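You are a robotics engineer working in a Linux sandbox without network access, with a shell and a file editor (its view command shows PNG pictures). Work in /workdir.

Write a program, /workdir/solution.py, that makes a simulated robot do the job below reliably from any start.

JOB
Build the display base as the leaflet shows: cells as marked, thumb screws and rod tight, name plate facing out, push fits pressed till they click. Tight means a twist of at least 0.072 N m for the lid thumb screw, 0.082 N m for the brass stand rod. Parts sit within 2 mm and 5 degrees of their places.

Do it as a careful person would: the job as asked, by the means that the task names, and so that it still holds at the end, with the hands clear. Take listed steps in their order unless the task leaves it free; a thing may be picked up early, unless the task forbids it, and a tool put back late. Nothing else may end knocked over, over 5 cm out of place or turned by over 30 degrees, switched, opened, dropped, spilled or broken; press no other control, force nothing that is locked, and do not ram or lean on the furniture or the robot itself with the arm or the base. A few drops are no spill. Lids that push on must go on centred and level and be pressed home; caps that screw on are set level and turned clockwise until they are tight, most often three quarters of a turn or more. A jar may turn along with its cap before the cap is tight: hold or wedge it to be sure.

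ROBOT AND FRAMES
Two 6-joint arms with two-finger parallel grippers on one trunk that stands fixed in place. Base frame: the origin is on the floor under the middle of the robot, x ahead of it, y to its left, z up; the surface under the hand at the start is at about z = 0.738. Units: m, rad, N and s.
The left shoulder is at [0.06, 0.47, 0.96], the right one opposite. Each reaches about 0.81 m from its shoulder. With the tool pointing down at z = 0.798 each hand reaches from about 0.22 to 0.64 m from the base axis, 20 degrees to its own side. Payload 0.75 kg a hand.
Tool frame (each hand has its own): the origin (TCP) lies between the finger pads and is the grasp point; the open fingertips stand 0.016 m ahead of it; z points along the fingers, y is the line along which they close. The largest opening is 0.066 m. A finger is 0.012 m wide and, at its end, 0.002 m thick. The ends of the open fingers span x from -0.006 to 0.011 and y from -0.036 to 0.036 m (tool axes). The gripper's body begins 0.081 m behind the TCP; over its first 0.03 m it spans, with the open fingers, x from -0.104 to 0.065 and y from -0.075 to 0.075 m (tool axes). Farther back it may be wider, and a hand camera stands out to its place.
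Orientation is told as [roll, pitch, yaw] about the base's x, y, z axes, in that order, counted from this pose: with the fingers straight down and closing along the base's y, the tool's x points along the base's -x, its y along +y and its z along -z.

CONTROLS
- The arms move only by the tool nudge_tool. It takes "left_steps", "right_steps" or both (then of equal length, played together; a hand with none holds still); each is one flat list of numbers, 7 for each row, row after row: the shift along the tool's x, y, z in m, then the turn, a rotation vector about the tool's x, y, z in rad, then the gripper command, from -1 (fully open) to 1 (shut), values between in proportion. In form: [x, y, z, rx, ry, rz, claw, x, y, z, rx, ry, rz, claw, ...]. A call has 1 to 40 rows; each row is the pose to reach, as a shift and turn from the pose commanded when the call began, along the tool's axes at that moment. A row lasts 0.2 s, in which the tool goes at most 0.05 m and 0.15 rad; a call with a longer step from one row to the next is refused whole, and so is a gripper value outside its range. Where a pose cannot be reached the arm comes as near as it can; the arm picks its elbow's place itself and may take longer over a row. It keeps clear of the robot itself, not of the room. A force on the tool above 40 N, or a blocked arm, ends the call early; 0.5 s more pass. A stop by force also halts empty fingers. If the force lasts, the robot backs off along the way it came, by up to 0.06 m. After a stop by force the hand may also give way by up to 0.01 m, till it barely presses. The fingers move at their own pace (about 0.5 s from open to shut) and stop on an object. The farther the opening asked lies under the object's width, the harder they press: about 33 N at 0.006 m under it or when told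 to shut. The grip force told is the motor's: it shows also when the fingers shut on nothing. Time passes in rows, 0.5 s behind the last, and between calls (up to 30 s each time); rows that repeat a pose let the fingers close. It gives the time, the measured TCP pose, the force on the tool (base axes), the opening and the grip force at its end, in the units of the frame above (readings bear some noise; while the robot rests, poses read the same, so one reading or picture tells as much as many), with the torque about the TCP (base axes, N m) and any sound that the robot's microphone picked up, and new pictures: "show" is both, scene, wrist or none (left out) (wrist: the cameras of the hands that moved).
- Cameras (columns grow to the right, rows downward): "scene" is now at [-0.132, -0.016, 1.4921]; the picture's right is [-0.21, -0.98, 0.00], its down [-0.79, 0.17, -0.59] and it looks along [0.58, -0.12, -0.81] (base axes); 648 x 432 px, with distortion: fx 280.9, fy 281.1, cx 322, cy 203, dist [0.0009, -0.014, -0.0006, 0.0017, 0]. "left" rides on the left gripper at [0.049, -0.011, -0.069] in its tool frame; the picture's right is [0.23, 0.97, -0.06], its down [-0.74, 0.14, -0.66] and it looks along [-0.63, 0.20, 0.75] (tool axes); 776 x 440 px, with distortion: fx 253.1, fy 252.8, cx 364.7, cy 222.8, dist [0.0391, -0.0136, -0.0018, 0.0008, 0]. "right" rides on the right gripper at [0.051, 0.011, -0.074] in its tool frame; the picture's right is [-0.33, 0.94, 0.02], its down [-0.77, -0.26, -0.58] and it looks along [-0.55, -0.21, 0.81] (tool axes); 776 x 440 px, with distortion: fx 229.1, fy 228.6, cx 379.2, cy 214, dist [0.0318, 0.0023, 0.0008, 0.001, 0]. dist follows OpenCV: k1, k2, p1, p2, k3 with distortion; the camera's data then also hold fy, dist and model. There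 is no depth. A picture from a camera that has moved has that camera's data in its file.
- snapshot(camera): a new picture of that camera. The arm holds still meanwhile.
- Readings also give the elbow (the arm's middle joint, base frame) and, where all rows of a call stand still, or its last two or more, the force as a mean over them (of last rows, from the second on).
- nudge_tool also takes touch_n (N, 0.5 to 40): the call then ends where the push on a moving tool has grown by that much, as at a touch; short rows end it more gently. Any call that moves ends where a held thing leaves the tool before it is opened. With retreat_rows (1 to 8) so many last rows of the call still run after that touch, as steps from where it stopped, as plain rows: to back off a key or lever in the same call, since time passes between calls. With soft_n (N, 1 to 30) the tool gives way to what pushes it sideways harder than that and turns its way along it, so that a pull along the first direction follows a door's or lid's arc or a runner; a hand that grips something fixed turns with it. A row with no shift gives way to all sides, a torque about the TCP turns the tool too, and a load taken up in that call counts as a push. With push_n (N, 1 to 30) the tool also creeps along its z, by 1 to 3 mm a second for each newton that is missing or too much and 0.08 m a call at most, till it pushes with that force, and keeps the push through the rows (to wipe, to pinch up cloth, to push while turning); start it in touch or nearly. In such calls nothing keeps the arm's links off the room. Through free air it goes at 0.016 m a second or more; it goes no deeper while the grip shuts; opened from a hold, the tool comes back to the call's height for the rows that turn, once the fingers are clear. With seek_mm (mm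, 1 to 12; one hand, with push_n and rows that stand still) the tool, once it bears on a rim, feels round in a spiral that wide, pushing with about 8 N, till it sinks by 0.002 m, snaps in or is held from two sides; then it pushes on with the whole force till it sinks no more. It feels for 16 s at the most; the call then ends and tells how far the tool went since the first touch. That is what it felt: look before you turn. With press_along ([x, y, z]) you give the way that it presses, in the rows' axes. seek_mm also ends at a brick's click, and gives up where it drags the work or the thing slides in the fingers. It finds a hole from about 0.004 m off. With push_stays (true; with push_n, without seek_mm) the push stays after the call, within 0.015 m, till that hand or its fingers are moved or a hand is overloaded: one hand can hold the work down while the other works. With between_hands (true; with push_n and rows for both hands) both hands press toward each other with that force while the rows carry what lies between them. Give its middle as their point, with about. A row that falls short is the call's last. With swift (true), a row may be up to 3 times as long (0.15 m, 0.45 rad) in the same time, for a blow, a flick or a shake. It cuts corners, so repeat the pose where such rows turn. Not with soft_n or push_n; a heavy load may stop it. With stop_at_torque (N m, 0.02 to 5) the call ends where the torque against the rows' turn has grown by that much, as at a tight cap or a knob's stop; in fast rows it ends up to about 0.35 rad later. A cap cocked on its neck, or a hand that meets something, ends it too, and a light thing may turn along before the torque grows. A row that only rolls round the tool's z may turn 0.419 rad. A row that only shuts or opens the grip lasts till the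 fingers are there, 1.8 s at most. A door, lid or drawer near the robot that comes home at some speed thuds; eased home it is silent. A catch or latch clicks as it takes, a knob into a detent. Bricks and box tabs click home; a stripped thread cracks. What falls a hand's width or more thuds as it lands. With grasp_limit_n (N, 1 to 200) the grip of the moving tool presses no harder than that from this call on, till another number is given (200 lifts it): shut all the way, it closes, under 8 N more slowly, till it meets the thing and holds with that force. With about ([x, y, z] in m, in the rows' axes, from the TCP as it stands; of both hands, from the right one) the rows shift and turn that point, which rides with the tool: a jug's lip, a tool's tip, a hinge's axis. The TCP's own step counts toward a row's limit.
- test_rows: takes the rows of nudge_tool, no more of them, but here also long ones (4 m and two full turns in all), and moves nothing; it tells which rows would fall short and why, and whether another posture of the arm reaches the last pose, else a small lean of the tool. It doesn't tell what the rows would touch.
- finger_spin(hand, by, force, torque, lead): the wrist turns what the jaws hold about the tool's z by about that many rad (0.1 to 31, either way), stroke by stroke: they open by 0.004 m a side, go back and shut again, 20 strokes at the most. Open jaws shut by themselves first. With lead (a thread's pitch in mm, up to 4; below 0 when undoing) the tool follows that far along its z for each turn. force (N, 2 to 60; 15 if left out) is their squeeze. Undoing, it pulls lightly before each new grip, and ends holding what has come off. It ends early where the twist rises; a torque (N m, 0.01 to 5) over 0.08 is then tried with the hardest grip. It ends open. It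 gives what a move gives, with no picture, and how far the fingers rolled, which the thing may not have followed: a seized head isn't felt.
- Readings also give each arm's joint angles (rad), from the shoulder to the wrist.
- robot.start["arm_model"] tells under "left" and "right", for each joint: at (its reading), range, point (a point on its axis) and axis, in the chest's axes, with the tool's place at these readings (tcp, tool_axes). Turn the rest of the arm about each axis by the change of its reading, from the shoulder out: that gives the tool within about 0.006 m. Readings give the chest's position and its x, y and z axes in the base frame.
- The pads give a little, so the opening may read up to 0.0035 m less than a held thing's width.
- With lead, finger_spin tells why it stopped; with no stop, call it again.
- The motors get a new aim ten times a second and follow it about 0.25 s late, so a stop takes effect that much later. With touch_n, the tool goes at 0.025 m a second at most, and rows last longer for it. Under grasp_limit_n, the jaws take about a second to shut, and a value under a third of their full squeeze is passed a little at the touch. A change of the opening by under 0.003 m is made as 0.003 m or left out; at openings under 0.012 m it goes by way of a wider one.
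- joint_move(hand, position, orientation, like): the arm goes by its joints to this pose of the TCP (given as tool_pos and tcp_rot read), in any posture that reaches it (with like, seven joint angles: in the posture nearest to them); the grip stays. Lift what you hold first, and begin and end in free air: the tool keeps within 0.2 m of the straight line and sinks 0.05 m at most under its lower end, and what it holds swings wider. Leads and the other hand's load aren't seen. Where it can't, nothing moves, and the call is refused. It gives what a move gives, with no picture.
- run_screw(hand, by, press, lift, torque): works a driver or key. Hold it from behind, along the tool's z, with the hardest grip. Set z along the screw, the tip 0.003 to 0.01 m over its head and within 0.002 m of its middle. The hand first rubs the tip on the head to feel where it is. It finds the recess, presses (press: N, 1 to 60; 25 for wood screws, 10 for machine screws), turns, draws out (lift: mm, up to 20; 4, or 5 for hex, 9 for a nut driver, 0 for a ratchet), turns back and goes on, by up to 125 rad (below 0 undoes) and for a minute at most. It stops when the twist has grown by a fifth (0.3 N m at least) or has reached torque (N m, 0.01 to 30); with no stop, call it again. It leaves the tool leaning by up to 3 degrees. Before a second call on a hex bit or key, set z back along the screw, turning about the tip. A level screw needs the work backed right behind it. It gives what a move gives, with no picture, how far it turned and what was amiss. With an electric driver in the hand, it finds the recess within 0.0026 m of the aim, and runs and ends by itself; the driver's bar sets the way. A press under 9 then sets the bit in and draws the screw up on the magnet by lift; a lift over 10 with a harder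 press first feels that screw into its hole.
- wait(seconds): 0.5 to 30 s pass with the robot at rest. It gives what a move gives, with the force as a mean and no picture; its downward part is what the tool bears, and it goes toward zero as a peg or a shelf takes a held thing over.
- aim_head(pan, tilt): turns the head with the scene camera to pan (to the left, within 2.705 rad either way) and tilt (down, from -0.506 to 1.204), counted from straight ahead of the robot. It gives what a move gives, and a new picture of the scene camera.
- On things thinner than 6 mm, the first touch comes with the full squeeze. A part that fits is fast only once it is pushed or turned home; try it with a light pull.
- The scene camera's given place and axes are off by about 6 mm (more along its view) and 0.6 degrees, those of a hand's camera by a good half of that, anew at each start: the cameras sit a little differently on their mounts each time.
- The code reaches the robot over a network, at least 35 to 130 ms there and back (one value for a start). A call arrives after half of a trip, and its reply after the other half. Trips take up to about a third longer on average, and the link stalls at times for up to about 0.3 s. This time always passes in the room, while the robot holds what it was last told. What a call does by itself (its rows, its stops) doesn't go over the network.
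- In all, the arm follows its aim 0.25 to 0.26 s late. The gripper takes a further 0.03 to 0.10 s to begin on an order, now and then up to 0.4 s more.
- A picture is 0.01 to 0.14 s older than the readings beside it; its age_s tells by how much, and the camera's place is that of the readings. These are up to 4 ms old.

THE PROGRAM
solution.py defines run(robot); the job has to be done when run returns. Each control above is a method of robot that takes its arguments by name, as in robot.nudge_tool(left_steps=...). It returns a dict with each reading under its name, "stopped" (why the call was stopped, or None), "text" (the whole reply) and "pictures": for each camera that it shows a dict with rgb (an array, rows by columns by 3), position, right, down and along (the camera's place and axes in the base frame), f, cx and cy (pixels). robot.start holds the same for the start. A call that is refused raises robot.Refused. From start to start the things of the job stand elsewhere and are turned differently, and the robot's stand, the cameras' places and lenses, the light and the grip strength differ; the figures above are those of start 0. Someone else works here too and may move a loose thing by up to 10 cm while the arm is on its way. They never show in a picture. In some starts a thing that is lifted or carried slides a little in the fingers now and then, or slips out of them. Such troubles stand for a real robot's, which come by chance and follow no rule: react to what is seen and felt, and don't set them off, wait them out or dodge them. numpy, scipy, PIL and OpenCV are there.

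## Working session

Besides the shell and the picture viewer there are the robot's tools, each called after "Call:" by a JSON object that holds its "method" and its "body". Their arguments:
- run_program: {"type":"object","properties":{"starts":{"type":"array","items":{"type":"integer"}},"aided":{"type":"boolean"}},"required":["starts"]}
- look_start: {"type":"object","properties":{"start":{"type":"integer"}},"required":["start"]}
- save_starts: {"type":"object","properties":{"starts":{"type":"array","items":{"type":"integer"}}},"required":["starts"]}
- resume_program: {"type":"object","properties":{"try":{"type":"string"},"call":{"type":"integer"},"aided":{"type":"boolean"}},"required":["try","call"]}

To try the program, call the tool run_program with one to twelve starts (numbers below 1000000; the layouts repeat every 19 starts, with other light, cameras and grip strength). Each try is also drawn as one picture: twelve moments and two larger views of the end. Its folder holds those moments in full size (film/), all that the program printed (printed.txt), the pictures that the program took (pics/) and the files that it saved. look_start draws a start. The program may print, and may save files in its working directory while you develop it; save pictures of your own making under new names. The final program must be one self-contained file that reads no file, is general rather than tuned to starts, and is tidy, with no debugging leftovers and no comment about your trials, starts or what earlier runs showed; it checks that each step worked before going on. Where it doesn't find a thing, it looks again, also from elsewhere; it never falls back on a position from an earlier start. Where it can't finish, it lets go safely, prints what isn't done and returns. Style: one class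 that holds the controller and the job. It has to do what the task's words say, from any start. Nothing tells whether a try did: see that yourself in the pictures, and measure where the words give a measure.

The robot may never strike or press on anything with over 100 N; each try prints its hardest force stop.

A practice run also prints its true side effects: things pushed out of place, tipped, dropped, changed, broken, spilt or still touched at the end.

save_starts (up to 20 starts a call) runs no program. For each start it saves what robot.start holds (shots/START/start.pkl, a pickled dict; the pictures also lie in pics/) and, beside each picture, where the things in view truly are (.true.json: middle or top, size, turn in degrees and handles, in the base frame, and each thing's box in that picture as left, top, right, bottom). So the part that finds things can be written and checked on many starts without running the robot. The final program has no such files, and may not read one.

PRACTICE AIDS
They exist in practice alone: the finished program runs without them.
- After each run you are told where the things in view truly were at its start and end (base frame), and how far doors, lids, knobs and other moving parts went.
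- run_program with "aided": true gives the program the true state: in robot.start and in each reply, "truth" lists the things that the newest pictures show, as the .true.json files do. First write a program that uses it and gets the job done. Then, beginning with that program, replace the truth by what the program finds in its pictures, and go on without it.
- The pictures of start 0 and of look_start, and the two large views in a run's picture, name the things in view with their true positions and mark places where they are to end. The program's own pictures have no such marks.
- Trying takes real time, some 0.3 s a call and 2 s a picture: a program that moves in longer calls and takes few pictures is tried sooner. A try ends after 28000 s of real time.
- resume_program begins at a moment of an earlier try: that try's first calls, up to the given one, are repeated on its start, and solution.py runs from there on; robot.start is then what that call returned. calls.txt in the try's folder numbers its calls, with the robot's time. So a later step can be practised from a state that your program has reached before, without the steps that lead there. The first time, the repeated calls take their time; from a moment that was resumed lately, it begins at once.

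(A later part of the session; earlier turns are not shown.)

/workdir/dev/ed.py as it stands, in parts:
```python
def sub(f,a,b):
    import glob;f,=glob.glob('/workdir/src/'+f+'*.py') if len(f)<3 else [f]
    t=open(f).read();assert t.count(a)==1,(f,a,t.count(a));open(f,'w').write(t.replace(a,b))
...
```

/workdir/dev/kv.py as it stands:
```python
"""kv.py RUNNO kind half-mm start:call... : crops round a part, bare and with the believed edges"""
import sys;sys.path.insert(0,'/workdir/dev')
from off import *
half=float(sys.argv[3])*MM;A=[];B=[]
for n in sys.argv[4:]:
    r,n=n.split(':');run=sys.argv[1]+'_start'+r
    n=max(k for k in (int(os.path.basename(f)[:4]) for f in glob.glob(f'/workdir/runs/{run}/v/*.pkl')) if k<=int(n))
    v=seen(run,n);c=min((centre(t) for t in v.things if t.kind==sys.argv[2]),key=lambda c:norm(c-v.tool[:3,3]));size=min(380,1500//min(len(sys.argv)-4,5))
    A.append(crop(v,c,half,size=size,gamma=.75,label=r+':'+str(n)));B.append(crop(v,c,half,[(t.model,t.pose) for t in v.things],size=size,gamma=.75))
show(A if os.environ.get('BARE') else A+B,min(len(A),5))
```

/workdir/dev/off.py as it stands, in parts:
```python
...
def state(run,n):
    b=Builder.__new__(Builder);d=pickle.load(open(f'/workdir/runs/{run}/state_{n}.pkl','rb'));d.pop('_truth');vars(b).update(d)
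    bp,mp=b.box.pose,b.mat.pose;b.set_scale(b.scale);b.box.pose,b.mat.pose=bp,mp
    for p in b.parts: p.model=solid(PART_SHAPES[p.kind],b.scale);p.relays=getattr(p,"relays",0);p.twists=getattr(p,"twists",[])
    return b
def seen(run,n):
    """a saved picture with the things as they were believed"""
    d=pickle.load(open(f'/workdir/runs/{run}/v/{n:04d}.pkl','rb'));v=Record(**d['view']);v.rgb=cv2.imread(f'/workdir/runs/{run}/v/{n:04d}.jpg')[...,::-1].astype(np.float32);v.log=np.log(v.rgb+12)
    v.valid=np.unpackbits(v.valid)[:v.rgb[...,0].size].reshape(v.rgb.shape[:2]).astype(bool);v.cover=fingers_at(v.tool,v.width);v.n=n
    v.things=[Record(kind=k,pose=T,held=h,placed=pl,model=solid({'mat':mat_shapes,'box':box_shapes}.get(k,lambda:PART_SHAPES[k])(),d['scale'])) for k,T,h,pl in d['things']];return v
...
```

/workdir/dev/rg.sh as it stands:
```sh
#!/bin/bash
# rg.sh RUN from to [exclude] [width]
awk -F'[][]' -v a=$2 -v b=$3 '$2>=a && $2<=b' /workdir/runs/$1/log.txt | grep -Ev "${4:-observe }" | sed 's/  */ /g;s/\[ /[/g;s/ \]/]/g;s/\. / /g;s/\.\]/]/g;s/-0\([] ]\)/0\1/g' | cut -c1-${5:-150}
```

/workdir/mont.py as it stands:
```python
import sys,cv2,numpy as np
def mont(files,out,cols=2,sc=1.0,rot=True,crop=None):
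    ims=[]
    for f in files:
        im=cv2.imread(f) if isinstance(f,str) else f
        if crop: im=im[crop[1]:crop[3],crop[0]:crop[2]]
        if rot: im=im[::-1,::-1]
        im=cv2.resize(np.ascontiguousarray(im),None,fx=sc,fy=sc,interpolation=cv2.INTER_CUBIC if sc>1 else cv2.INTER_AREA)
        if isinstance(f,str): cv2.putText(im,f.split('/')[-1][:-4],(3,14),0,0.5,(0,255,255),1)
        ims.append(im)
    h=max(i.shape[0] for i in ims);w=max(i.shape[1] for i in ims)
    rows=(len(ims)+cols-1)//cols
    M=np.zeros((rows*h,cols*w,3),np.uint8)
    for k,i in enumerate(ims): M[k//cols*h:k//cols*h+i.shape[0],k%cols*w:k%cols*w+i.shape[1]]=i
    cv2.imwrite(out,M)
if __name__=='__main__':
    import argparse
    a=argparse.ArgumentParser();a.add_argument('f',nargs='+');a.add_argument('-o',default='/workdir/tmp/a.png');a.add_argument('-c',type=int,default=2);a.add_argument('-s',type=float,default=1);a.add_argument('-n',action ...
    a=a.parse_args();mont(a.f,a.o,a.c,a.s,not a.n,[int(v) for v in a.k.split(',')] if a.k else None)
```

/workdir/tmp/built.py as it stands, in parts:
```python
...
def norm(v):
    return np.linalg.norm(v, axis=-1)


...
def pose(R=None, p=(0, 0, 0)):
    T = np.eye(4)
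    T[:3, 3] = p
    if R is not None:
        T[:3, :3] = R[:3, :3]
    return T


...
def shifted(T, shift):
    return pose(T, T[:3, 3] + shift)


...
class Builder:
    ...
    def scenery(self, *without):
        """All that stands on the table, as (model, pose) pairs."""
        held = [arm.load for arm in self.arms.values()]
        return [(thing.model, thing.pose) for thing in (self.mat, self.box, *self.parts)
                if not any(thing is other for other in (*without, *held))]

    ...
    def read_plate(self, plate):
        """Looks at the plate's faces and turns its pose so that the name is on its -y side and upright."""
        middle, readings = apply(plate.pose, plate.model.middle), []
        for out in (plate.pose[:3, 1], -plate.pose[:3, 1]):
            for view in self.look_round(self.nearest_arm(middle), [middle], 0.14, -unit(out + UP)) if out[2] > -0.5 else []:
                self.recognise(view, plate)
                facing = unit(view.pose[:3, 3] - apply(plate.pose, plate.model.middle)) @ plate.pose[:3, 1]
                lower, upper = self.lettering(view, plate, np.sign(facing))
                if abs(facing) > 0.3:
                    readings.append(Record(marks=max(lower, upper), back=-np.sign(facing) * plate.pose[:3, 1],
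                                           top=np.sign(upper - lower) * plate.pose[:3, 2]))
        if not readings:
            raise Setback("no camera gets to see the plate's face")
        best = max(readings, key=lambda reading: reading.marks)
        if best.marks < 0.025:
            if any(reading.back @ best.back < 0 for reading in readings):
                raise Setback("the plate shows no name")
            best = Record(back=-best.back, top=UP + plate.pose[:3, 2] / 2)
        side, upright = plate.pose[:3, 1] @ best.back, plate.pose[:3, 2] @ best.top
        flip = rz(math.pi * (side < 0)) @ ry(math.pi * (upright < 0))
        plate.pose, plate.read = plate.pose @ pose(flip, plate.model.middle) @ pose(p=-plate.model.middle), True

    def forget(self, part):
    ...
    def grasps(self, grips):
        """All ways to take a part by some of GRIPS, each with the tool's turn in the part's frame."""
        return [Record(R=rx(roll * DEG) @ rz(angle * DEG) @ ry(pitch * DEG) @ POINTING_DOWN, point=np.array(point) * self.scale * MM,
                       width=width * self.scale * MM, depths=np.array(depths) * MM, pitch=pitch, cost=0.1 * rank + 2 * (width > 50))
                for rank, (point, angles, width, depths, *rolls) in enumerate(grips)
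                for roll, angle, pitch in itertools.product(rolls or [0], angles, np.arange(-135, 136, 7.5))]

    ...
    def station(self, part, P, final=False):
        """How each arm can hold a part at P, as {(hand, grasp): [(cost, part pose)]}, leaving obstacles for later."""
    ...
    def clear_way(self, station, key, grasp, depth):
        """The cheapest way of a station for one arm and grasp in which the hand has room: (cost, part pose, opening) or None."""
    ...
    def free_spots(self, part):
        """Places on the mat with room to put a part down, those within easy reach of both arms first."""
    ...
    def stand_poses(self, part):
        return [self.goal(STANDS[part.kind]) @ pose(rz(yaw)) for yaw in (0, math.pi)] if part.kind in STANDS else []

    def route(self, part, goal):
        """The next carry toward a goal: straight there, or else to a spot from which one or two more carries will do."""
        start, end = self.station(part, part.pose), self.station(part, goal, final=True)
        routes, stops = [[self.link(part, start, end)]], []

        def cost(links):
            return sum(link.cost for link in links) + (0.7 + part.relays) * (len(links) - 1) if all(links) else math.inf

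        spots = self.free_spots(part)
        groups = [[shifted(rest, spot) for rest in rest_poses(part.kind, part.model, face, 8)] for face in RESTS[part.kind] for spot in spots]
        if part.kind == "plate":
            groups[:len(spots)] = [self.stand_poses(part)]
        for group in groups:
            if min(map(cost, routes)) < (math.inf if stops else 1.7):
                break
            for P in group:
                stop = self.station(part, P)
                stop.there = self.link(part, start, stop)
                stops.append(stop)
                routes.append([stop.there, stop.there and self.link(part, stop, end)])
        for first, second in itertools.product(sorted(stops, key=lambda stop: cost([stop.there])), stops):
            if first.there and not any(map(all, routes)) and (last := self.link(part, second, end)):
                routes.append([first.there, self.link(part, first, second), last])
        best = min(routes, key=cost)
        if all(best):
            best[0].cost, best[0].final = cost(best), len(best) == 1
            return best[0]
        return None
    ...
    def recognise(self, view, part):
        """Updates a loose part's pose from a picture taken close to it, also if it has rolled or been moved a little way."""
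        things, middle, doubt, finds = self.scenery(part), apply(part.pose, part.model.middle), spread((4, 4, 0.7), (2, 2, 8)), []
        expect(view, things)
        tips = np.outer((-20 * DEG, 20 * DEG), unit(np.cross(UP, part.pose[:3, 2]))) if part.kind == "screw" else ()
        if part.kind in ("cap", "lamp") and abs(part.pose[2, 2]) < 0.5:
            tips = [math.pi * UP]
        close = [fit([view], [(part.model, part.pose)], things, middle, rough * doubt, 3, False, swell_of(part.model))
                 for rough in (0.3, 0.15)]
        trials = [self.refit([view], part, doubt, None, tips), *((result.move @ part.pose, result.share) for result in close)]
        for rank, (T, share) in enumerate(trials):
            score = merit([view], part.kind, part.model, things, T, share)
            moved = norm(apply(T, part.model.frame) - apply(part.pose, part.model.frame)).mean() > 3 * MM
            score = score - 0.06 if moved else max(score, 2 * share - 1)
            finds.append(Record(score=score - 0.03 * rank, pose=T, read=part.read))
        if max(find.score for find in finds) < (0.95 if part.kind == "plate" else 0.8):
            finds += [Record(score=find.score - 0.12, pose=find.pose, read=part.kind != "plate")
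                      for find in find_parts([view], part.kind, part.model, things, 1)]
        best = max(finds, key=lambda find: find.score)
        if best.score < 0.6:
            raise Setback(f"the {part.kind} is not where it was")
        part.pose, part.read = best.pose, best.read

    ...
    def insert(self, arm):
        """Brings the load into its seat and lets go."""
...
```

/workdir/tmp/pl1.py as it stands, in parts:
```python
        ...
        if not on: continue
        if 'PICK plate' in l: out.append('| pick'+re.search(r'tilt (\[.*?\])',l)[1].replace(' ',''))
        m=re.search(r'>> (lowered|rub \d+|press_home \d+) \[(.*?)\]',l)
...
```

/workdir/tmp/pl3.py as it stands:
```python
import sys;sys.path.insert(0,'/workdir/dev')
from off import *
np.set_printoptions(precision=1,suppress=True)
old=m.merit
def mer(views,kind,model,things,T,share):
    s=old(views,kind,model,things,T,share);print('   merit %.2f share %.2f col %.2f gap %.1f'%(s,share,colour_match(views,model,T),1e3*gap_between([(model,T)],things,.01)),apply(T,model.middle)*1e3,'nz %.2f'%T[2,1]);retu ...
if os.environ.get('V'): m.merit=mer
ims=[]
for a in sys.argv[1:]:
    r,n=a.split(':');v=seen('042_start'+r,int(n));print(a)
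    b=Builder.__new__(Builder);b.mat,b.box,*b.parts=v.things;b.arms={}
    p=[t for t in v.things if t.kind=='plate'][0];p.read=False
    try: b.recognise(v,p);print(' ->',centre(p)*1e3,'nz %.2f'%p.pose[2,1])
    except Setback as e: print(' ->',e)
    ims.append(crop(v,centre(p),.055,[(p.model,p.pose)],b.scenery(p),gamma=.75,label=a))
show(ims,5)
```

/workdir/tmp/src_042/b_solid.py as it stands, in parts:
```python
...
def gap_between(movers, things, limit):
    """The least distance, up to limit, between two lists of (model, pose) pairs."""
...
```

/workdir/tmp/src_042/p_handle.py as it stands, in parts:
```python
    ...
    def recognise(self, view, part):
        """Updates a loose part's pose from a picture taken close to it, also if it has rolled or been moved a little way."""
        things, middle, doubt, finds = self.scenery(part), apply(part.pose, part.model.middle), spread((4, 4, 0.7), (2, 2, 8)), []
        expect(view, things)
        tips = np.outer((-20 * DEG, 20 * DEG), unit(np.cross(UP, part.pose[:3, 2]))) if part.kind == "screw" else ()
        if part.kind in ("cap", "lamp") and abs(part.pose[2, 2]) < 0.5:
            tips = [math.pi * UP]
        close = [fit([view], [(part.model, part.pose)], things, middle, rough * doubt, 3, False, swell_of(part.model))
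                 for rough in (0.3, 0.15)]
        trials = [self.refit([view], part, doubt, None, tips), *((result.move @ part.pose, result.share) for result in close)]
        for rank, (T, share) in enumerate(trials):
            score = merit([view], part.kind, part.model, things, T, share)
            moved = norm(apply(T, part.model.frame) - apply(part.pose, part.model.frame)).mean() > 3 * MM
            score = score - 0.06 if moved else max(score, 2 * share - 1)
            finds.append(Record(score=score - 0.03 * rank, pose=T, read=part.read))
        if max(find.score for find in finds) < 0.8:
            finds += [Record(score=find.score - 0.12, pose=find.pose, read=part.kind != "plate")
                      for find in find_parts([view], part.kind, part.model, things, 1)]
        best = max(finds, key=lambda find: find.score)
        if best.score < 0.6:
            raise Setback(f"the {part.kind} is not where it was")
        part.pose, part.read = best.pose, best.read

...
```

```bash
cd /workdir && for r in runs/043_*; do echo == $r; grep -E "TOPPLED|PICK plate|ENTERED F|SEATED F|SETBACK|REPLAN|SEARCH|ROUTE plate False" $r/log.txt | tail -n +2 | sed 's/  */ /g;s/\[ /[/g;s/ \]/]/g;s/PICK plate //;s/TRUE.*//;s/<fetch<place<build//;s/cost //'| cut -c1-110 | awk '{printf "%s | ", $0} END {print ""}'; done
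```

```text
== runs/043_start21
[83] right 0.06 True [0. 0. 17.] 6.5 tilt [1, 0] at [236.7 -138.9 0.6] | [97] TOPPLED 0 -1 | [101] right 7.37 False [-13.2 0. 11.3] -2.5 tilt [15, 15] at [255.7 -122.6 0.1] | [123] right 6.56 False [0. 0. 11.3] -3.5 tilt [38, -52] at [48.1 -117.1 2.2] | [155] right 0.2 True [0. 0. 17.] 6.5 tilt [0, 0] at [230.4 -109.9 -1.] | [204] right 0.02 True [0. 0. 17.] 6.5 tilt [0, 0] at [-35. -36.9 32.] | [217] TOPPLED 1 1 | [221] right 6.63 False [-13.2 0. 11.3] -2.5 tilt [7, 7] at [99.7 -101.2 0.1] | [241] right 6.24 False [0. 0. 11.3] -4.5 tilt [-45, 45] at [68.3 -111.3 2.] | [271] right 0.19 True [0. 0. 17.] 4.0 tilt [-1, 0] at [230.3 -107.4 -1.3] | [318] right 0.02 True [0. 0. 17.] 6.5 tilt [0, 0] at [-35.4 -35.7 32.] | [331] TOPPLED 2 -1 | [335] right 6.64 False [0. 0. 11.3] -2.5 tilt [-1, 0] at [28.1 -90.6 0.7] | [355] right 6.68 False [0. 0. 11.3] -4.5 tilt [38, -52] at [48.7 -116.3 1.2] | [388] right 0.04 True [0. 0. 17.] 6.5 tilt [0, 0] at [229.8 -105.4 0.1] | 
== runs/043_start22
[71] right 0.14 True [0. 0. 17.1] 6.5 tilt [-7, -7] at [232.3 -125. 0.2] | [73] REPLAN | [77] right 0.26 True [0. 0. 17.1] 4.0 tilt [-4, 0] at [233.6 -123.3 -3.] | [91] TOPPLED 0 1 | [95] right 7.55 False [13.3 0. 11.4] -2.5 tilt [0, 0] at [216.2 -144.9 -0.] | [102] SETBACK the right arm can't reach that far slide<pick | [111] SEARCH 3 [('plate', 219, -135, 5)] | [113] right 6.93 False [-13.3 0. 11.4] -2.5 tilt [24, 22] at [215.8 -146.6 4.] | [115] REPLAN | [119] right 8.32 False [13.3 0. 11.4] -2.5 tilt [0, 0] at [220.9 -124.7 9.7] | [130] SETBACK the fingers missed the plate pick | [139] SEARCH 3 [('plate', 233, -114, 1)] | [143] right 8.92 False [0. 0. 11.4] -2.5 tilt [3, 8] at [220.9 -119.5 2.7] | [165] right 6.1 False [0. 0. 11.4] -4.5 tilt [-45, 45] at [-127.9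 -112.1 2.3] | [184] SETBACK the right arm fell short halted<follow<slide<settle<drag_in<push_in<insert<put_down | [186] SETBACK the right arm fell short halted<follow<travel<put_down<put_back<free_hands<recover<build | [202] SEARCH 3 [('plate', -117, -125, 0)] | [204] right 6.19 False [0. 0. 11.4] -2.5 tilt [1, 0] at [-125.4 -116.4 0.] | [225] right 8.14 False [0. 0. 11.4] -2.5 tilt [1, 0] at [-49.1 -115. -0.3] | [246] right 10.14 False [0. 0. 11.4] -2.5 tilt [0, 0] at [-49.8 -113. 0.3] | [267] right 8.41 False [0. 0. 11.4] -4.5 tilt [-45, 45] at [-51.3 -113.3 0.6] | [300] ENTERED False [0.1 4.9 -3. 14.6 -0.1 0.1]  | [302] SETBACK the plate sits badly in the fingers insert<put_down | 
== runs/043_start25
[61] ENTERED False [-0.5 0. 2.6 0.1 -1.3 0.1]  | [87] ENTERED False [3. 0.3 4.3 0.3 -0.1 6.6]  | [112] ENTERED False [-0.7 0.1 2.3 -0. -1.4 0.3]  | [140] right 0.19 True [0. 0. 16.7] 4.0 tilt [-1, 0] at [226.2 -119. -2.8] | [142] REPLAN | [146] right 2.05 False [-24.1 0. 16.7] 0.0 tilt [0, 0] at [226.2 -118.3 -7.4] | [148] REPLAN | [152] right 1.2 True [13. 0. 16.7] 4.0 tilt [-1, 0] at [226.8 -125.9 -2.9] | [166] TOPPLED 0 -1 | [170] right 5.49 False [0. 0. 11.1] -2.5 tilt [-22, 45] at [201.1 -138.6 0.4] | [201] right 0.41 True [0. 0. 16.7] 4.0 tilt [-1, 0] at [228. -106.3 -1.4] | [203] REPLAN | [207] right 0.19 True [0. 0. 16.7] 4.0 tilt [1, 0] at [226.7 -107.6 -2.7] | [209] REPLAN | [213] right 0.04 True [0. 0. 16.7] 6.5 tilt [2, 0] at [226.4 -111.5 0.3] | [248] ENTERED False [0.9 1.2 5.4 0.1 0. -0.]  | [276] right 0.03 True [0. 0. 16.7] 6.5 tilt [0, 0] at [-33.8 -36.8 31.5] | [288] TOPPLED 1 1 | [292] right 6.17 False [0. 0. 11.1] -2.5 tilt [-1, 0] at [-20.1 -110.8 0.8] | [313] right 6.23 False [0. 0. 11.1] -4.5 tilt [-45, 45] at [-50. -111.8 1.2] | [322] SETBACK the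 right arm was stopped in row 6 (right hand): the held thing left the tool; the commanded pos | [332] SEARCH 3 [('plate', -59, -118, 2)] | [334] right 6.17 False [0. 0. 11.1] -2.5 tilt [0, 0] at [-67.4 -125.6 1.9] | [355] right 6.33 False [0. 0. 11.1] -4.5 tilt [-45, 45] at [-69.9 -118.2 1.1] | [393] right 14.29 False [0. 0. 11.1] -4.5 tilt [42, -45] at [226.6 -111. 21.1] | [413] right 8.06 False [0. 0. 11.1] -4.5 tilt [-45, 45] at [-49.5 -120.6 1.6] | [446] right 0.19 True [0. 0. 16.7] 4.0 tilt [1, 0] at [227.8 -107.6 -1.7] | [478] right 0.03 True [0. 0. 16.7] 6.5 tilt [0, 0] at [-33.8 -36.3 31.5] | [492] TOPPLED 2 -1 | [496] right 6.19 False [0. 0. 11.1] -2.5 tilt [1, 0] at [87.2 -90.7 0.2] | [517] right 6.29 False [0. 0. 11.1] -4.5 tilt [-45, 45] at [-52.7 -110.4 1.2] | [546] right 0.1 True [0. 0. 16.7] 6.5 tilt [0, 0] at [226.1 -108.2 -0.5] | 
== runs/043_start31
[47] REPLAN | [51] SETBACK the lid is not where it was recognise<pick | [60] SEARCH 3 [('lid', 298, 23, 7)] | [97] right 0.05 True [0. 0. 17.2] 6.5 tilt [0, 0] at [232.4 -98.8 0.1] | [107] SETBACK the right arm can't reach that far travel | [107] ENTERED False [269.9 -65. 11.7 -0.6 4.9 171.]  | [129] SEARCH 3 [('plate', 235, -114, 11)] | [133] right 0.04 True [0. 0. 17.2] 6.5 tilt [0, 0] at [234.4 -113.1 -0.5] | [170] right 0.02 True [0. 0. 17.2] 6.5 tilt [0, 0] at [-35.5 -38.4 32.5] | [179] SETBACK the right arm was stopped in row 7 (right hand): the held thing left the tool; the commanded pos | [179] ENTERED False [-1. 0.4 43.4 -0.1 0.1 0.1]  | [190] SEARCH 3 [('plate', -35, -41, 47)] | [194] right 0.06 True [0. 0. 17.2] 6.5 tilt [-6, 0] at [-36.9 -39.5 35.6] | [231] right 0.02 True [0. 0. 17.2] 6.5 tilt [0, 0] at [-35.8 -38.6 32.5] | [244] TOPPLED 2 -1 | [248] right 6.45 False [0. 0. 11.5] -2.5 tilt [0, 0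] at [89.2 -119.9 1.9] | [269] right 6.11 False [0. 0. 11.5] -4.5 tilt [-45, 45] at [53.5 -111.5 1.7] | [300] right 0.21 True [0. 0. 17.2] 4.0 tilt [0, 0] at [234.8 -114.2 -1.8] | 
== runs/043_start34
[83] right 0.84 True [0. 0. 16.7] 4.0 tilt [23, 22] at [224.9 -119. 0.1] | [96] TOPPLED 0 1 | [98] SETBACK the plate is not where it was recognise<read_plate | [107] SEARCH 3 [('plate', 228, -130, 0)] | [109] right 6.23 False [0. 0. 11.1] -4.5 tilt [-38, 52] at [226.4 -118.9 0.3] | [138] right 0.84 True [13. 0. 16.7] 4.0 tilt [23, 22] at [224.9 -110.5 -1.3] | [168] left 0.52 True [-13. 0. 16.7] 4.0 tilt [-15, -15] at [-36.2 -35.6 31.5] | [181] TOPPLED 1 -1 | [186] right 5.64 False [0. 0. 11.1] -4.5 tilt [-36, 52] at [60. -86.2 0.8] | [218] right 1.02 True [13. 0. 16.7] 4.0 tilt [-22, -22] at [224.6 -108.8 -1.9] | [255] left 0.5 True [0. 0. 16.7] 6.5 tilt [15, 15] at [-34.4 -37.4 31.5] | [270] TOPPLED 2 1 | [272] SETBACK the plate is not where it was recognise<read_plate | [281] SEARCH 3 [('plate', -82, -104, 1)] | [283] right 6.3 False [0. 0. 11.1] -4.5 tilt [-39, 52] at [-90.9 -97.8 1.2] | [317] right 1.01 True [0. 0. 16.7] 4.0 tilt [22, 22] at [224.7 -112.3 -1.2] | 
== runs/043_start46
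[74] right 0.04 True [0. 0. 16.8] 6.5 tilt [0, 0] at [217.7 -123.3 0.4] | [90] TOPPLED 0 1 | [94] right 6.78 False [13.1 0. 11.2] -2.5 tilt [1, 0] at [199.5 -142.6 -0.2] | [115] right 8.17 False [0. 0. 11.2] -2.5 tilt [1, 0] at [-12. -118.9 0.9] | [136] right 7.33 False [0. 0. 11.2] -4.5 tilt [-45, 45] at [-11.9 -119.1 0.9] | [167] right 0.22 True [0. 0. 16.8] 6.5 tilt [0, 0] at [228.6 -109.3 -0.9] | [204] right 0.03 True [0. 0. 16.8] 6.5 tilt [0, 0] at [-34.2 -36.5 31.7] | [206] REPLAN | [210] right 2.64 False [-24.3 0. 16.8] 0.0 tilt [-1, 0] at [-30.6 -45.8 23.8] | [234] right 0.18 True [0. 0. 16.8] 4.0 tilt [0, 0] at [227.8 -108.9 -2.8] | [247] TOPPLED 1 -1 | [251] right 5.96 False [0. 0. 11.2] -4.5 tilt [-44, 45] at [13.4 -85.8 1.7] | [284] right 0.8 True [0. 0. 16.8] 4.0 tilt [1, 0] at [229.7 -110.9 -3.7] | [286] REPLAN | [290] right 0.04 True [0. 0. 16.8] 6.5 tilt [0, 0] at [229.5 -110.6 -0.2] | [322] right 0.03 True [0. 0. 16.8] 6.5 tilt [0, 0] at [-34.5 -35.6 31.7] | [335] TOPPLED 2 1 | [339] right 6.17 False [0. 0. 11.2] -2.5 tilt [0, 0] at [-84.6 -109.6 1.] | [359] right 6.47 False [0. 0. 11.2] -4.5 tilt [-45, 45] at [-9.9 -118.1 0.6] | [374] SETBACK the plate sits badly in the fingers insert<put_down | [388] SEARCH 3 [('plate', 6, -117, -1)] | [390] right 6.22 False [0. 0. 11.2] -2.5 tilt [0, 0] at [-4.6 -116.3 -0.6] | [411] right 8.17 False [0. 0. 11.2] -2.5 tilt [2, 0] at [-10.1 -119. 0.4] | [433] right 10.17 False [0. 0. 11.2] -2.5 tilt [0, 0] at [-12.3 -118.5 0.3] | [453] right 12.18 False [0. 0. 11.2] -2.5 tilt [2, 0] at [-10.5 -118.8 0.1] | [473] right 14.17 False [0. 0. 11.2] -2.5 tilt [0, 0] at [-10. -119.3 -0.2] | [495] right 16.26 False [0. 0. 11.2] -2.5 tilt [0, 0] at [-10.5 -118.1 -0.7] | [516] right 18.17 False [0. 0. 11.2] -2.5 tilt [0, 0] at [-11.4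 -118.9 -0.3] | [536] right 20.2 False [0. 0. 11.2] -2.5 tilt [0, 0] at [-11.2 -118.2 -0.5] | [555] SETBACK no grasp takes the plate to its place fetch<place<build | [564] SEARCH 3 [('plate', 0, -119, 1)] | [566] right 6.17 False [0. 0. 11.2] -2.5 tilt [3, 0] at [11.1 -120.2 0.5] | [587] right 8.15 False [0. 0. 11.2] -2.5 tilt [0, 0] at [9.1 -113.4 0.3] | [607] right 10.15 False [0. 0. 11.2] -2.5 tilt [0, 0] at [8.9 -111.5 -0.1] | [627] right 12.15 False [0. 0. 11.2] -2.5 tilt [0, 0] at [7.2 -110.5 0.3] | [648] right 14.15 False [0. 0. 11.2] -2.5 tilt [0, 0] at [7.5 -111.6 -0.2] | [669] right 16.15 False [0. 0. 11.2] -2.5 tilt [0, 0] at [7.8 -111. 0.6] | [688] right 11.27 False [0. 0. 11.2] -4.5 tilt [-45, 45] at [7.2 -109.1 1.] | [720] ROUTE plate False cpu 6 | [720] SETBACK no plate is found that a hand can take fetch<place<build | [729] SEARCH 3 [('plate', 228, -108, 11)] | [733] right 0.04 True [0. 0. 16.8] 6.5 tilt [0, 0] at [229.6 -108.7 0.2] | 
== runs/043_start47
[75] right 0.04 True [0. 0. 16.7] 6.5 tilt [0, 0] at [228.7 -111.9 0.] | [87] TOPPLED 0 -1 | [91] right 8.54 False [0. 0. 11.2] -2.5 tilt [0, 0] at [237.9 -140.7 0.5] | [102] SETBACK the right arm was stopped in row 6 (right hand): the held thing left the tool; the commanded pos | [112] SEARCH 3 [('plate', 239, -130, -2)] | [114] ROUTE plate False cpu 5 | [114] SETBACK no plate is found that a hand can take fetch<place<build | [123] SEARCH 3 [('plate', 239, -130, 0)] | [125] right 8.57 False [0. 0. 11.2] -2.5 tilt [1, 0] at [238.9 -141.3 0.] | [147] right 5.91 False [0. 0. 11.2] -3.5 tilt [37, -52] at [102.2 -119.4 2.8] | [172] SETBACK the right arm was stopped in row 4 (right hand): the held thing left the tool; the commanded pos | [182] SEARCH 3 [('plate', 228, -110, 10)] | [186] right 0.19 True [0. 0.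 16.7] 4.0 tilt [0, 0] at [228.3 -110.9 -1.1] | [216] right 0.02 True [0. 0. 16.7] 6.5 tilt [0, 0] at [-33.2 -36.9 31.6] | [229] TOPPLED 1 1 | [231] SETBACK the plate is not where it was recognise<read_plate | [240] SEARCH 3 [('plate', -56, -100, 0)] | [242] right 6.05 False [0. 0. 11.2] -2.5 tilt [0, 0] at [-55.5 -111.8 0.4] | [263] right 6.5 False [0. 0. 11.2] -4.5 tilt [38, -52] at [80.3 -119.4 0.5] | [295] SETBACK the right arm was stopped in row 4 (right hand): the held thing left the tool; the commanded pos | [305] SEARCH 3 [('plate', 226, -113, 11)] | [309] right 9.81 False [0. 0. 11.2] -4.5 tilt [48, -38] at [225.5 -112.1 21.8] | [330] right 6.19 False [0. 0. 11.2] -4.5 tilt [37, -52] at [101. -118.9 1.] | [367] right 0.21 True [0. 0. 16.7] 6.5 tilt [1, 0] at [225.8 -109.3 -1.] | [395] right 0.02 True [0. 0. 16.7] 6.5 tilt [0, 0] at [-35.9 -35.9 31.6] | [409] TOPPLED 2 -1 | [413] right 6.11 False [0. 0. 11.2] -2.5 tilt [0, 0] at [13. -100.9 -0.5] | [433] right 6.49 False [0. 0. 11.2] -4.5 tilt [38, -52] at [78.8 -120.1 0.7] | [442] SETBACK the fingers missed the plate pick | [451] SEARCH 3 [('plate', 88, -146, 0)] | [453] right 5.54 False [0. 0. 11.2] -4.5 tilt [36, -52] at [77.3 -145.2 -0.6] | [454] SETBACK the right arm fell short halted<follow<travel<pick | [464] SEARCH 3 [('plate', 88, -147, -7)] | [466] ROUTE plate False cpu 6 | [466] SETBACK no plate is found that a hand can take fetch<place<build | [475] SEARCH 3 [('plate', 89, -147, -2)] | [477] right 6.76 False [13. 0. 11.2] -2.5 tilt [2, 0] at [77. -146. -2.1] | [498] right 6.25 False [0. 0. 11.2] -4.5 tilt [37, -52] at [75.9 -118.7 0.7] | [515] SETBACK the plate sits badly in the fingers insert<put_down | [530] SEARCH 3 [('plate', 87, -116, 2)] | [532] right 5.35 False [0. 0. 11.2] -4.5 tilt [37, -52]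 at [76. -116.3 1.6] | [541] SETBACK the fingers missed the plate pick | 
== runs/043_start83
[85] right 0.14 True [0. 0. 17.6] 6.5 tilt [-7, -7] at [254.9 -139.8 0.5] | [87] REPLAN | [91] right 0.13 True [0. 0. 17.6] 6.5 tilt [-8, -7] at [255.2 -139.5 -0.3] | [93] REPLAN | [97] right 0.14 True [0. 0. 17.6] 6.5 tilt [-8, -7] at [255.3 -141.3 -2.6] | [110] TOPPLED 0 -1 | [114] right 8.74 False [0. 0. 11.8] -2.5 tilt [-1, 0] at [227. -147.5 0.6] | [135] right 6.35 False [0. 0. 11.8] -4.5 tilt [37, -52] at [7.6 -112.1 1.] | [160] SETBACK the right arm finds no free way travel<reach | [162] right 0.22 True [0. 0. 17.6] 6.5 tilt [-8, -7] at [240.3 -114.5 -0.5] | [208] right 0.11 True [0. 0. 17.6] 6.5 tilt [-7, -7] at [-36.3 -37.9 33.3] | [221] TOPPLED 1 1 | [225] right 6.19 False [0. 0. 11.8] -2.5 tilt [0, 0] at [30.5 -128.9 0.8] | [248] right 6.24 False [0. 0. 11.8] -4.5 tilt [38, -52] at [-10.9 -115.7 1.2] | [265] SETBACK the plate sits badly in the fingers insert<put_down | [281] SEARCH 3 [('plate', 2, -116, 1)] | [283] right 6.23 False [0. 0. 11.8] -2.5 tilt [2, 0] at [13.4 -115.7 0.4] | [304] right 6.59 False [0. 0. 11.8] -4.5 tilt [38, -52] at [10.6 -110.1 0.1] | [340] ENTERED False [1.4 1.4 7.3 0. -0.7 -0.3]  | [366] right 0.27 True [0. 0. 17.6] 6.5 tilt [-7, -7] at [239.6 -111.7 -0.5] | [408] right 0.11 True [0. 0. 17.6] 6.5 tilt [-7, -7] at [-36.7 -35.5 33.3] | [423] TOPPLED 2 -1 | [427] right 5.3 False [0. 0. 11.8] -4.5 tilt [-36, 52] at [-8.2 -92.1 0.5] | [462] right 0.14 True [0. 0. 17.6] 6.5 tilt [-8, -7] at [239.5 -110.9 0.9] | 
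```

```bash
cd /workdir && export OMP_NUM_THREADS=1 OPENBLAS_NUM_THREADS=1 && for r in 036_start21 036_start25; do n=$(grep -m1 "===== .* plate" runs/$r/log.txt | sed 's/\[\([0-9]*\)\].*/\1/'); bash dev/rg.sh $r $n $((n+45)) 'observe |follow|>>' 140 | head -24; echo; done; cat dev/hooks.py | head -40
```

```text
[551] ===== 11 plate t 2832 sim 1188
[554] fit plate 0.36 106 [-0.1 -1.8 0.1 0.2 0.8 14] crop 106
[554] SETBACK the plate is not where it was recognise<read_plate<fetch<place<build
[556] grip 71.5 -> 65.5 0.0
[563] SEARCH 3 [('plate', 243, -129, 1)]
[563] ===== 11 plate t 2867 sim 1222
[565] fit plate 0.47 113 [-0.2 -0.2 0 0 0 0] crop 107
[565] LETTERS -1.0 0.000 0.000
[565] PLATE text faces [0 0 -1] up [0.1 1 0]
[565] ROUTE plate True cpu 11
[565] PICK plate right cost 8.14 False [0 0 15.1] -2.5 tilt [0, 0] at [242.7 -140.1 1.1]
[568] fit plate 0.95 73 [0.6 -0.2 0 1.7 0.6 0] crop 108
[572] fit plate 0.79 180 [0.1 0.2 -0.1 -0.1 -0.1 0.2] crop 109
[574] grip 0.0 -> 57.4 32.7
[576] held plate 0.72 205 [-0.2 0.1 0 0.1 0.7 0] crop 110
[578] held plate 0.77 205 [0 0.1 0.1 0.1 0.5 -0.1] crop 111
[582] grip 66.4 -> 66.1 0.0
[585] fit plate 0.61 109 [0.3 -0.1 0 0 0 0.1] crop 112
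[585] LETTERS 1.0 0.000 0.000
[585] PLATE text faces [0 0 -1] up [0.7 -0.7 0]
[585] PICK plate right cost 6.03 False [0 0 15.1] -4.5 tilt [-45, 45] at [-61.2 -111.1 1.3]
[587] fit plate 1.00 124 [-0.3 -0.6 0 -0.8 -0.8 -0.7] crop 113
[591] fit plate 1.00 268 [0 0 0 -0.2 0.5 0.5] crop 114
[593] grip 0.0 -> 57.4 33.1

[510] ===== 11 plate t 2800 sim 1115
[512] fit plate 0.97 77 [0.5 -2.9 0.1 0.5 -0.1 0.3] crop 108
[512] LETTERS 1.0 0.004 0.159
[514] fit plate 0.94 85 [-0.5 1.5 0 4.9 0.7 1.5] crop 109
[514] LETTERS -1.0 0.002 0.002
[514] PLATE text faces [-0.1 1 0.1] up [0 -0.1 1]
[514] PICK plate right cost 0.05 True [0 0 16.7] 6.5 tilt [1, 0] at [224.6 -119.2 -0.2]
[516] fit plate 0.95 72 [-4.1 11.4 0.1 -0.7 -2 -8.1] crop 110
[516] MOVED plate [-4.1 11.4 0.1 -0.7 -2 -8.1]
[520] fit plate 0.85 173 [-1.8 -0.4 1.1 0.1 1.1 0.3] crop 111
[521] grip 0.0 -> 0.0 25.9
[521] SETBACK the fingers missed the plate pick<fetch<place<build
[523] grip 6.0 -> 5.9 0.0
[530] SEARCH 3 [('plate', 227, -133, 1)]
[530] ===== 11 plate t 2860 sim 1164
[532] fit plate 0.96 72 [0 -0.4 0 0 0 -0.1] crop 112
[532] LETTERS -1.0 0.001 0.185
[532] PLATE text faces [0 0 1] up [0.1 -1 0]
[532] PICK plate right cost 7.14 False [0 0 14.8] -2.5 tilt [-1, 0] at [225.5 -121.7 1.3]
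[534] fit plate 0.90 77 [0 -0.1 0 -0.1 -0.2 -0.1] crop 113
[539] fit plate 0.87 218 [-0.5 0.2 0.6 -3.1 -1.9 -0.4] crop 114
[541] grip 0.0 -> 56.2 33.2
[543] held plate 0.90 197 [-0.8 0.1 0.1 0 0 -0.2] crop 115
[545] held plate 0.91 197 [0 -0.1 -0.3 0.3 4.7 0.4] crop 116

"""development wrapper: builds the sources, logs calls, saves and restores the controller state"""
import glob,sys,time,pickle,os,types,json,traceback
os.environ['OMP_NUM_THREADS']=os.environ['OPENBLAS_NUM_THREADS']='1'
def source(): return ''.join(open(f).read() for f in sorted(glob.glob('/workdir/src/*.py')))
def module(path=None):
    m=types.ModuleType('built');sys.modules['built']=m;t=source();path=path or '/workdir/tmp/built.py';open(path,'w').write(t)
    exec(compile(t,path,'exec'),m.__dict__);m.cv2.setNumThreads(1);m.np.set_printoptions(precision=2,suppress=True,linewidth=200);return m
class Proxy:
    def __init__(s,robot,n=0): s._r=robot;s.n=n;s.start=robot.start;s.Refused=robot.Refused;s.truth={};s.last=robot.start;s.wall=0;s.note(robot.start)
    def note(s,r):
        t=r.get('truth')
        if t:
            s.seen=t if isinstance(t,list) else t['things']
            for x in (t if isinstance(t,list) else t['things']):
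                if 'size' in x:
                    L=s.truth.setdefault(x['name'],[]);L[:]=[u for u in L if sum((a-b)**2 for a,b in zip(u['centre'],x['centre']))>.01**2]+[x]
    def __getattr__(s,k):
        f=getattr(s._r,k)
        def g(**kw):
            t=time.time()
            try: r=f(**kw)
            finally: s.n+=1;s.wall+=time.time()-t
            s.note(r)
            if 'left_width' in r: s.last=r
            s.reply=r
            return r
        return g
def log(*a):
    with open('log.txt','a') as f: print(*a,file=f)
def save(b,name=None):
    d={k:v for k,v in vars(b).items() if k!='robot'};d['_truth']=b.robot.truth
    pickle.dump(d,open(f'state_{name or b.robot.n}.pkl','wb'));log('saved',b.robot.n)
def restore(cls,robot,path,n):
    b=cls.__new__(cls);d=pickle.load(open(path,'rb'));b.robot=Proxy(robot,n);b.robot.truth=d.pop('_truth');vars(b).update(d);return b
```

```bash
cd /workdir && export OMP_NUM_THREADS=1 OPENBLAS_NUM_THREADS=1 && ls runs/043_start46/state_* | xargs -n1 basename | tr '\n' ' '; cat > tmp/pl6.py <<'E'
import sys;sys.path.insert(0,'/workdir/dev')
from off import *
np.set_printoptions(precision=2,suppress=True)
b=state('043_start46','s388')
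for a in b.arms.values(): a.fix=np.eye(4)
for n in (411,473,688):
    v=seen('043_start46',n);p=[t for t in v.things if t.kind=='plate'][0];p.step=None;p.relays=0;b.parts=[x for x in b.parts if x.kind!='plate']+[p]
    print(n,p.pose[:3,3]*1e3,p.pose[:3,0],p.pose[:3,2])
    st=b.station(p,p.pose)
    for S in [st]+[b.station(p,P) for P in b.stand_poses(p)]:
        print('  ',[(k[0][0],int(S.grasps[k[1]].pitch),round(float(w[0][0]),1),''.join(str(int(bool(b.clear_way(S,k,S.grasps[k[1]],d)))) for d in S.grasps[k[1]].depths)) for k,w in S.ways.items() if S.grasps[k[1]].width>.05 and 30<abs(S.grasps[k[1]].pitch)<70 and k[0]=='right'])
E
python tmp/pl6.py | tr -d "'"
```

```text
state_146.pkl state_177.pkl state_218.pkl state_247.pkl state_264.pkl state_300.pkl state_335.pkl state_370.pkl state_38.pkl state_388.pkl state_51.pkl state_564.pkl state_700.pkl state_729.pkl state_743.pkl state_766.pkl state_90.pkl state_r720.pkl state_s38.pkl state_s388.pkl state_s564.pkl state_s729.pkl 411 [ -10.08 -118.66    0.13] [ 0.  1. -0.] [ 1. -0.  0.]
   [(r, 37, 0.8, 000), (r, 45, 0.5, 000), (r, 52, 0.4, 001), (r, 60, 0.4, 011), (r, 67, 0.3, 111), (r, -67, 0.3, 111), (r, -60, 0.3, 011), (r, -52, 0.4, 001), (r, -45, 0.5, 000), (r, -37, 0.7, 000)]
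   [(r, 37, 0.4, 111), (r, 45, 0.5, 111), (r, 52, 0.7, 000), (r, 60, 0.8, 000), (r, 67, 1.0, 000)]
   [(r, 37, 0.4, 111), (r, 45, 0.5, 111), (r, 52, 0.7, 000), (r, 60, 0.8, 000), (r, 67, 1.0, 000)]
473 [  -9.72 -119.05   -0.14] [ 0.  1. -0.] [ 1. -0.  0.]
   [(r, 37, 0.9, 000), (r, 45, 0.5, 000), (r, 52, 0.4, 001), (r, 60, 0.4, 011), (r, 67, 0.3, 111), (r, -67, 0.3, 111), (r, -60, 0.3, 011), (r, -52, 0.4, 001), (r, -45, 0.5, 000), (r, -37, 0.7, 000)]
   [(r, 37, 0.4, 111), (r, 45, 0.5, 111), (r, 52, 0.7, 000), (r, 60, 0.8, 000), (r, 67, 1.0, 000)]
   [(r, 37, 0.4, 111), (r, 45, 0.5, 111), (r, 52, 0.7, 000), (r, 60, 0.8, 000), (r, 67, 1.0, 000)]
688 [   7.23 -109.16    1.03] [ 0.71 -0.71 -0.01] [-0.71 -0.71  0.  ]
   [(r, 45, 0.5, 001), (r, 52, 0.4, 011), (r, 60, 0.3, 111), (r, 67, 0.2, 111), (r, -67, 0.2, 111)]
   [(r, 37, 0.4, 111), (r, 45, 0.5, 111), (r, 52, 0.7, 000), (r, 60, 0.8, 000), (r, 67, 1.0, 000)]
   [(r, 37, 0.4, 111), (r, 45, 0.5, 111), (r, 52, 0.7, 000), (r, 60, 0.8, 000), (r, 67, 1.0, 000)]
```

```bash
cd /workdir && export OMP_NUM_THREADS=1 OPENBLAS_NUM_THREADS=1 && PYTHONPATH=dev python - <<'E'
from ed import *
sub('p','''        if max(find.score for find in finds) < (0.95 if part.kind == "plate" else 0.8):''','''        if max(find.score for find in finds) < 0.8:''')
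sub('p','''            score = score - 0.06 if moved else max(score, 2 * share - 1)''','''            score = score - (0.15 if part.kind == "plate" else 0.06) if moved else max(score, 2 * share - 1)''')
sub('n','''        plate.pose, plate.read = plate.pose @ pose(flip, plate.model.middle) @ pose(p=-plate.model.middle), True
''','''        P = shifted(plate.pose, -gap_between([(plate.model, plate.pose)], self.scenery(plate), 0) * UP)
        plate.pose, plate.read = P @ pose(flip, plate.model.middle) @ pose(p=-plate.model.middle), True
''')
sub('o','''        spots = self.free_spots(part)
        groups''','''        spots = [spot for spot in self.free_spots(part) if part.relays < 2 or norm(spot - part.pose[:3, 3]) > 0.04]
        groups''')
E
sed -n '/^def gap_between/,/^def [a-fh-z]/p' src/b_solid.py; python tmp/pl3.py 21:273;  bash dev/rg.sh 043_start47 433 442 'observe ' 150;  bash dev/rg.sh 043_start47 532 541 'observe ' 150; bash dev/rg.sh 043_start22 95 102 'observe ' 150; bash dev/rg.sh 043_start22 174 186 'observe ' 150
```

```text
def gap_between(movers, things, limit):
    """The least distance, up to limit, between two lists of (model, pose) pairs."""
    gap = limit
    for (mover, A), (model, B) in itertools.product(movers, things):
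        T = inv(B) @ A
        tips = apply(T, mover.frame if len(mover.drums) else mover.corners.reshape(-1, 3))
        if (tips.min(0) > model.high + gap).any() or (tips.max(0) < model.low - gap).any():
            continue
        for body, points in ((model, tips), (mover, apply(inv(T), model.frame))):
            points = points[((points > body.low - gap) & (points < body.high + gap)).all(1)]
            gap = distances(body, points).min(initial=gap)
    return gap


def cast_one(model, origin, rays):
21:273
 -> [ 37.4 -93.2   0.6] nz -1.00
[433] fit plate 0.97 124 [0.1 -1 0 -0.8 0 -0.1] crop 85
[433] LETTERS -1.0 0.000 0.199
[433] PLATE text faces [0 0 1] up [1 0 0]
[433] PICK plate right cost 6.49 False [0 0 11.2] -4.5 tilt [38, -52] at [78.8 -120.1 0.7]
[434] follow r 22 to [106.5 -120.4 57.7] miss [0.8 -0.7 -2 -0.2 0.1 -0.1] F [2.7 2.5 -4.8]
[435] fit plate 0.98 102 [-0.1 -0.3 -0.1 -1.5 -1.8 0.1] crop 86
[436] follow r 6 to [106.1 -118.9 33.1] miss [-0.3 0.5 -0.6 0.4 0 0.2] F [-2.4 -2.8 3.1]
[437] follow r 5 to [106.5 -120.2 16.1] miss [0.1 -0.8 0.4 0 0.2 0.3] F [-2.6 -2.5 3.1]
[438] follow r 1 to [106.4 -119.3 16.3] miss [-0.1 0.1 0.2 0.1 0.1 0.1] F [0.6 1.2 -2.3]
[439] fit plate 0.68 239 [0.9 -0.2 0.3 -1.9 -3.1 1.1] crop 87
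[440] follow r 12 to [104.3 -116.4 16.5] miss [0.1 2.7 4 0.6 0.5 0.3] F [-5 -7.4 14.1]
[441] >> press 2 [91.6 -117.2 5.5] w 65.8 F [-0.8 0.5 2.4]
[442] grip 0.0 -> 0.0 18.8
[442] SETBACK the fingers missed the plate pick<fetch<place<build
[532] fit plate 0.99 90 [0.1 -0.1 0 0 0 0.7] crop 102
[532] LETTERS -1.0 0.199 0.000
[532] PLATE text faces [0 0 1] up [1 0 0]
[532] PICK plate right cost 5.35 False [0 0 11.2] -4.5 tilt [37, -52] at [76 -116.3 1.6]
[533] follow r 37 to [102.6 -116 60.8] miss [0.1 -0.8 -0.3 0 -0.1 0.1] F [0.3 -0.6 3]
[534] fit plate 0.97 110 [-0.3 0.3 0 0 -0.1 -0.2] crop 103
[535] follow r 6 to [102.9 -112.7 34.9] miss [-0.1 1.6 0.8 0.3 0.3 0.3] F [-1.7 -0.9 3.6]
[536] follow r 1 to [103.7 -114.6 34.1] miss [0.7 -0.4 -0.8 0.1 -0.3 0.1] F [1.3 0 -3.3]
[537] follow r 5 to [102.8 -114.1 16.5] miss [-0.1 0.3 0.4 0.3 0 0.2] F [-3.6 -3.3 5.9]
[538] fit plate 0.92 210 [0.1 -0.2 -1.5 0 -3.3 0.2] crop 104
[539] follow r 10 to [99.5 -111.6 16.6] miss [-0.5 3.1 4.5 0.5 0.8 0.3] F [-6.1 -8.4 15.7]
[540] >> press 2 [87.1 -112.2 5.4] w 65.8 F [-0.3 1 1]
[541] grip 0.0 -> 0.0 18.9
[541] SETBACK the fingers missed the plate pick<fetch<place<build
[95] fit plate 0.83 108 [-1 -3.5 0.3 8.3 -0.9 -0.1] crop 16
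[95] LETTERS -1.0 0.028 0.004
[95] PLATE text faces [-0.1 -0.2 1] up [0.2 1 0.2]
[95] ROUTE plate True cpu 6
[95] PICK plate right cost 7.55 False [13.3 0 11.4] -2.5 tilt [0, 0] at [216.2 -144.9 0]
[97] follow r 41 to [227.1 -140.4 65.7] miss [0.2 -0.5 0 -0.1 0 0.4] F [2.2 1.7 -2.4]
[98] fit plate 0.94 71 [-1.3 0.3 0 0.3 0 0.1] crop 17
[99] follow r 6 to [225.6 -140.4 40.1] miss [-0.2 -0.1 0.4 -0.3 -0.1 -0.1] F [1.1 1 1.7]
[100] follow r 5 to [228 -141.3 20.6] miss [2.3 -1 -1.1 -0.3 -0.2 -0.3] F [1.1 0.9 2.2]
[101] follow r 2 to [223.6 -139.1 22.8] miss [-2.2 1.3 1.1 0 0.3 0] F [-0.8 -0.4 -4.2]
[102] fit plate 0.86 177 [-0.1 0 0.1 0.9 -0.5 -0.3] crop 18
[102] SETBACK the right arm can't reach that far slide<pick<fetch<place<build
[174] grip 0.0 -> 57.8 32.6
[175] follow r 7 to [-109.2 -119.2 61.1] miss [2.4 4.7 -1.2 -0.2 -0.2 -0.7] F [2.9 4.5 -4.6]
[176] held plate 0.96 154 [-0.7 0.3 1.2 0 1.5 0.2] crop 34
[177] follow r 28 to [234.3 -98.4 58.2] miss [0.1 1.4 0.4 0 0 -0.4] F [-3.2 -0.9 1.4]
[178] held plate 0.88 154 [0 0 0.1 0 0 0.3] crop 35
[179] follow r 6 to [234.4 -98.9 32.6] miss [1.1 0 -1.2 -0.1 0.1 -0.2] F [-4.5 -0.8 2.1]
[180] held plate 0.88 153 [-0.2 0 0.2 0 -1.1 0] crop 36
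[181] follow r 1 to [233.2 -98.8 33.2] miss [-0.2 0.2 0.2 0 0 -0.2] F [1.2 0.6 -1.4]
[181] >> above [233.1 -112.7 24.2] w 57.8 F [1.2 0.6 -1.4]
[182] follow r 6 to [233.2 -98.8 27.5] miss [0 -0.2 4.2 -0.4 -0.2 -0.6] F [-6.4 -1.1 11.1]
[182] >> lowered [233 -113 18.8] w 57.8 F [-6.4 -1.1 11.1]
[183] held plate 0.82 109 [-3.9 0.5 3.3 0.1 -17.8 0.1] crop 37
[184] follow r 10 to [233.1 -90.9 46.2] miss [-1.3 4.5 14.2 1 0.6 0] F [-18.1 -2.2 30.6]
[184] SETBACK the right arm fell short halted<follow<slide<settle<drag_in<push_in<insert<put_down<fetch<place<build
[185] follow r 6 to [234.1 -95.4 64] miss [1 -4.5 -17.2 -1.5 -0.9 -0.2] F [6 0.9 -5.5]
[186] follow r 26 to [-111.3 -132.1 36.7] miss [0.9 -5.6 -23.8 -1.8 -1.1 -0.2] F [0.1 1.7 1.9]
[186] SETBACK the right arm fell short halted<follow<travel<put_down<put_back<free_hands<recover<build
```

```bash
cd /workdir && export OMP_NUM_THREADS=1 OPENBLAS_NUM_THREADS=1 && python dev/kv.py 043 plate 55 47:439 47:538 22:102 22:183 22:300
```

```text
(no output)
```

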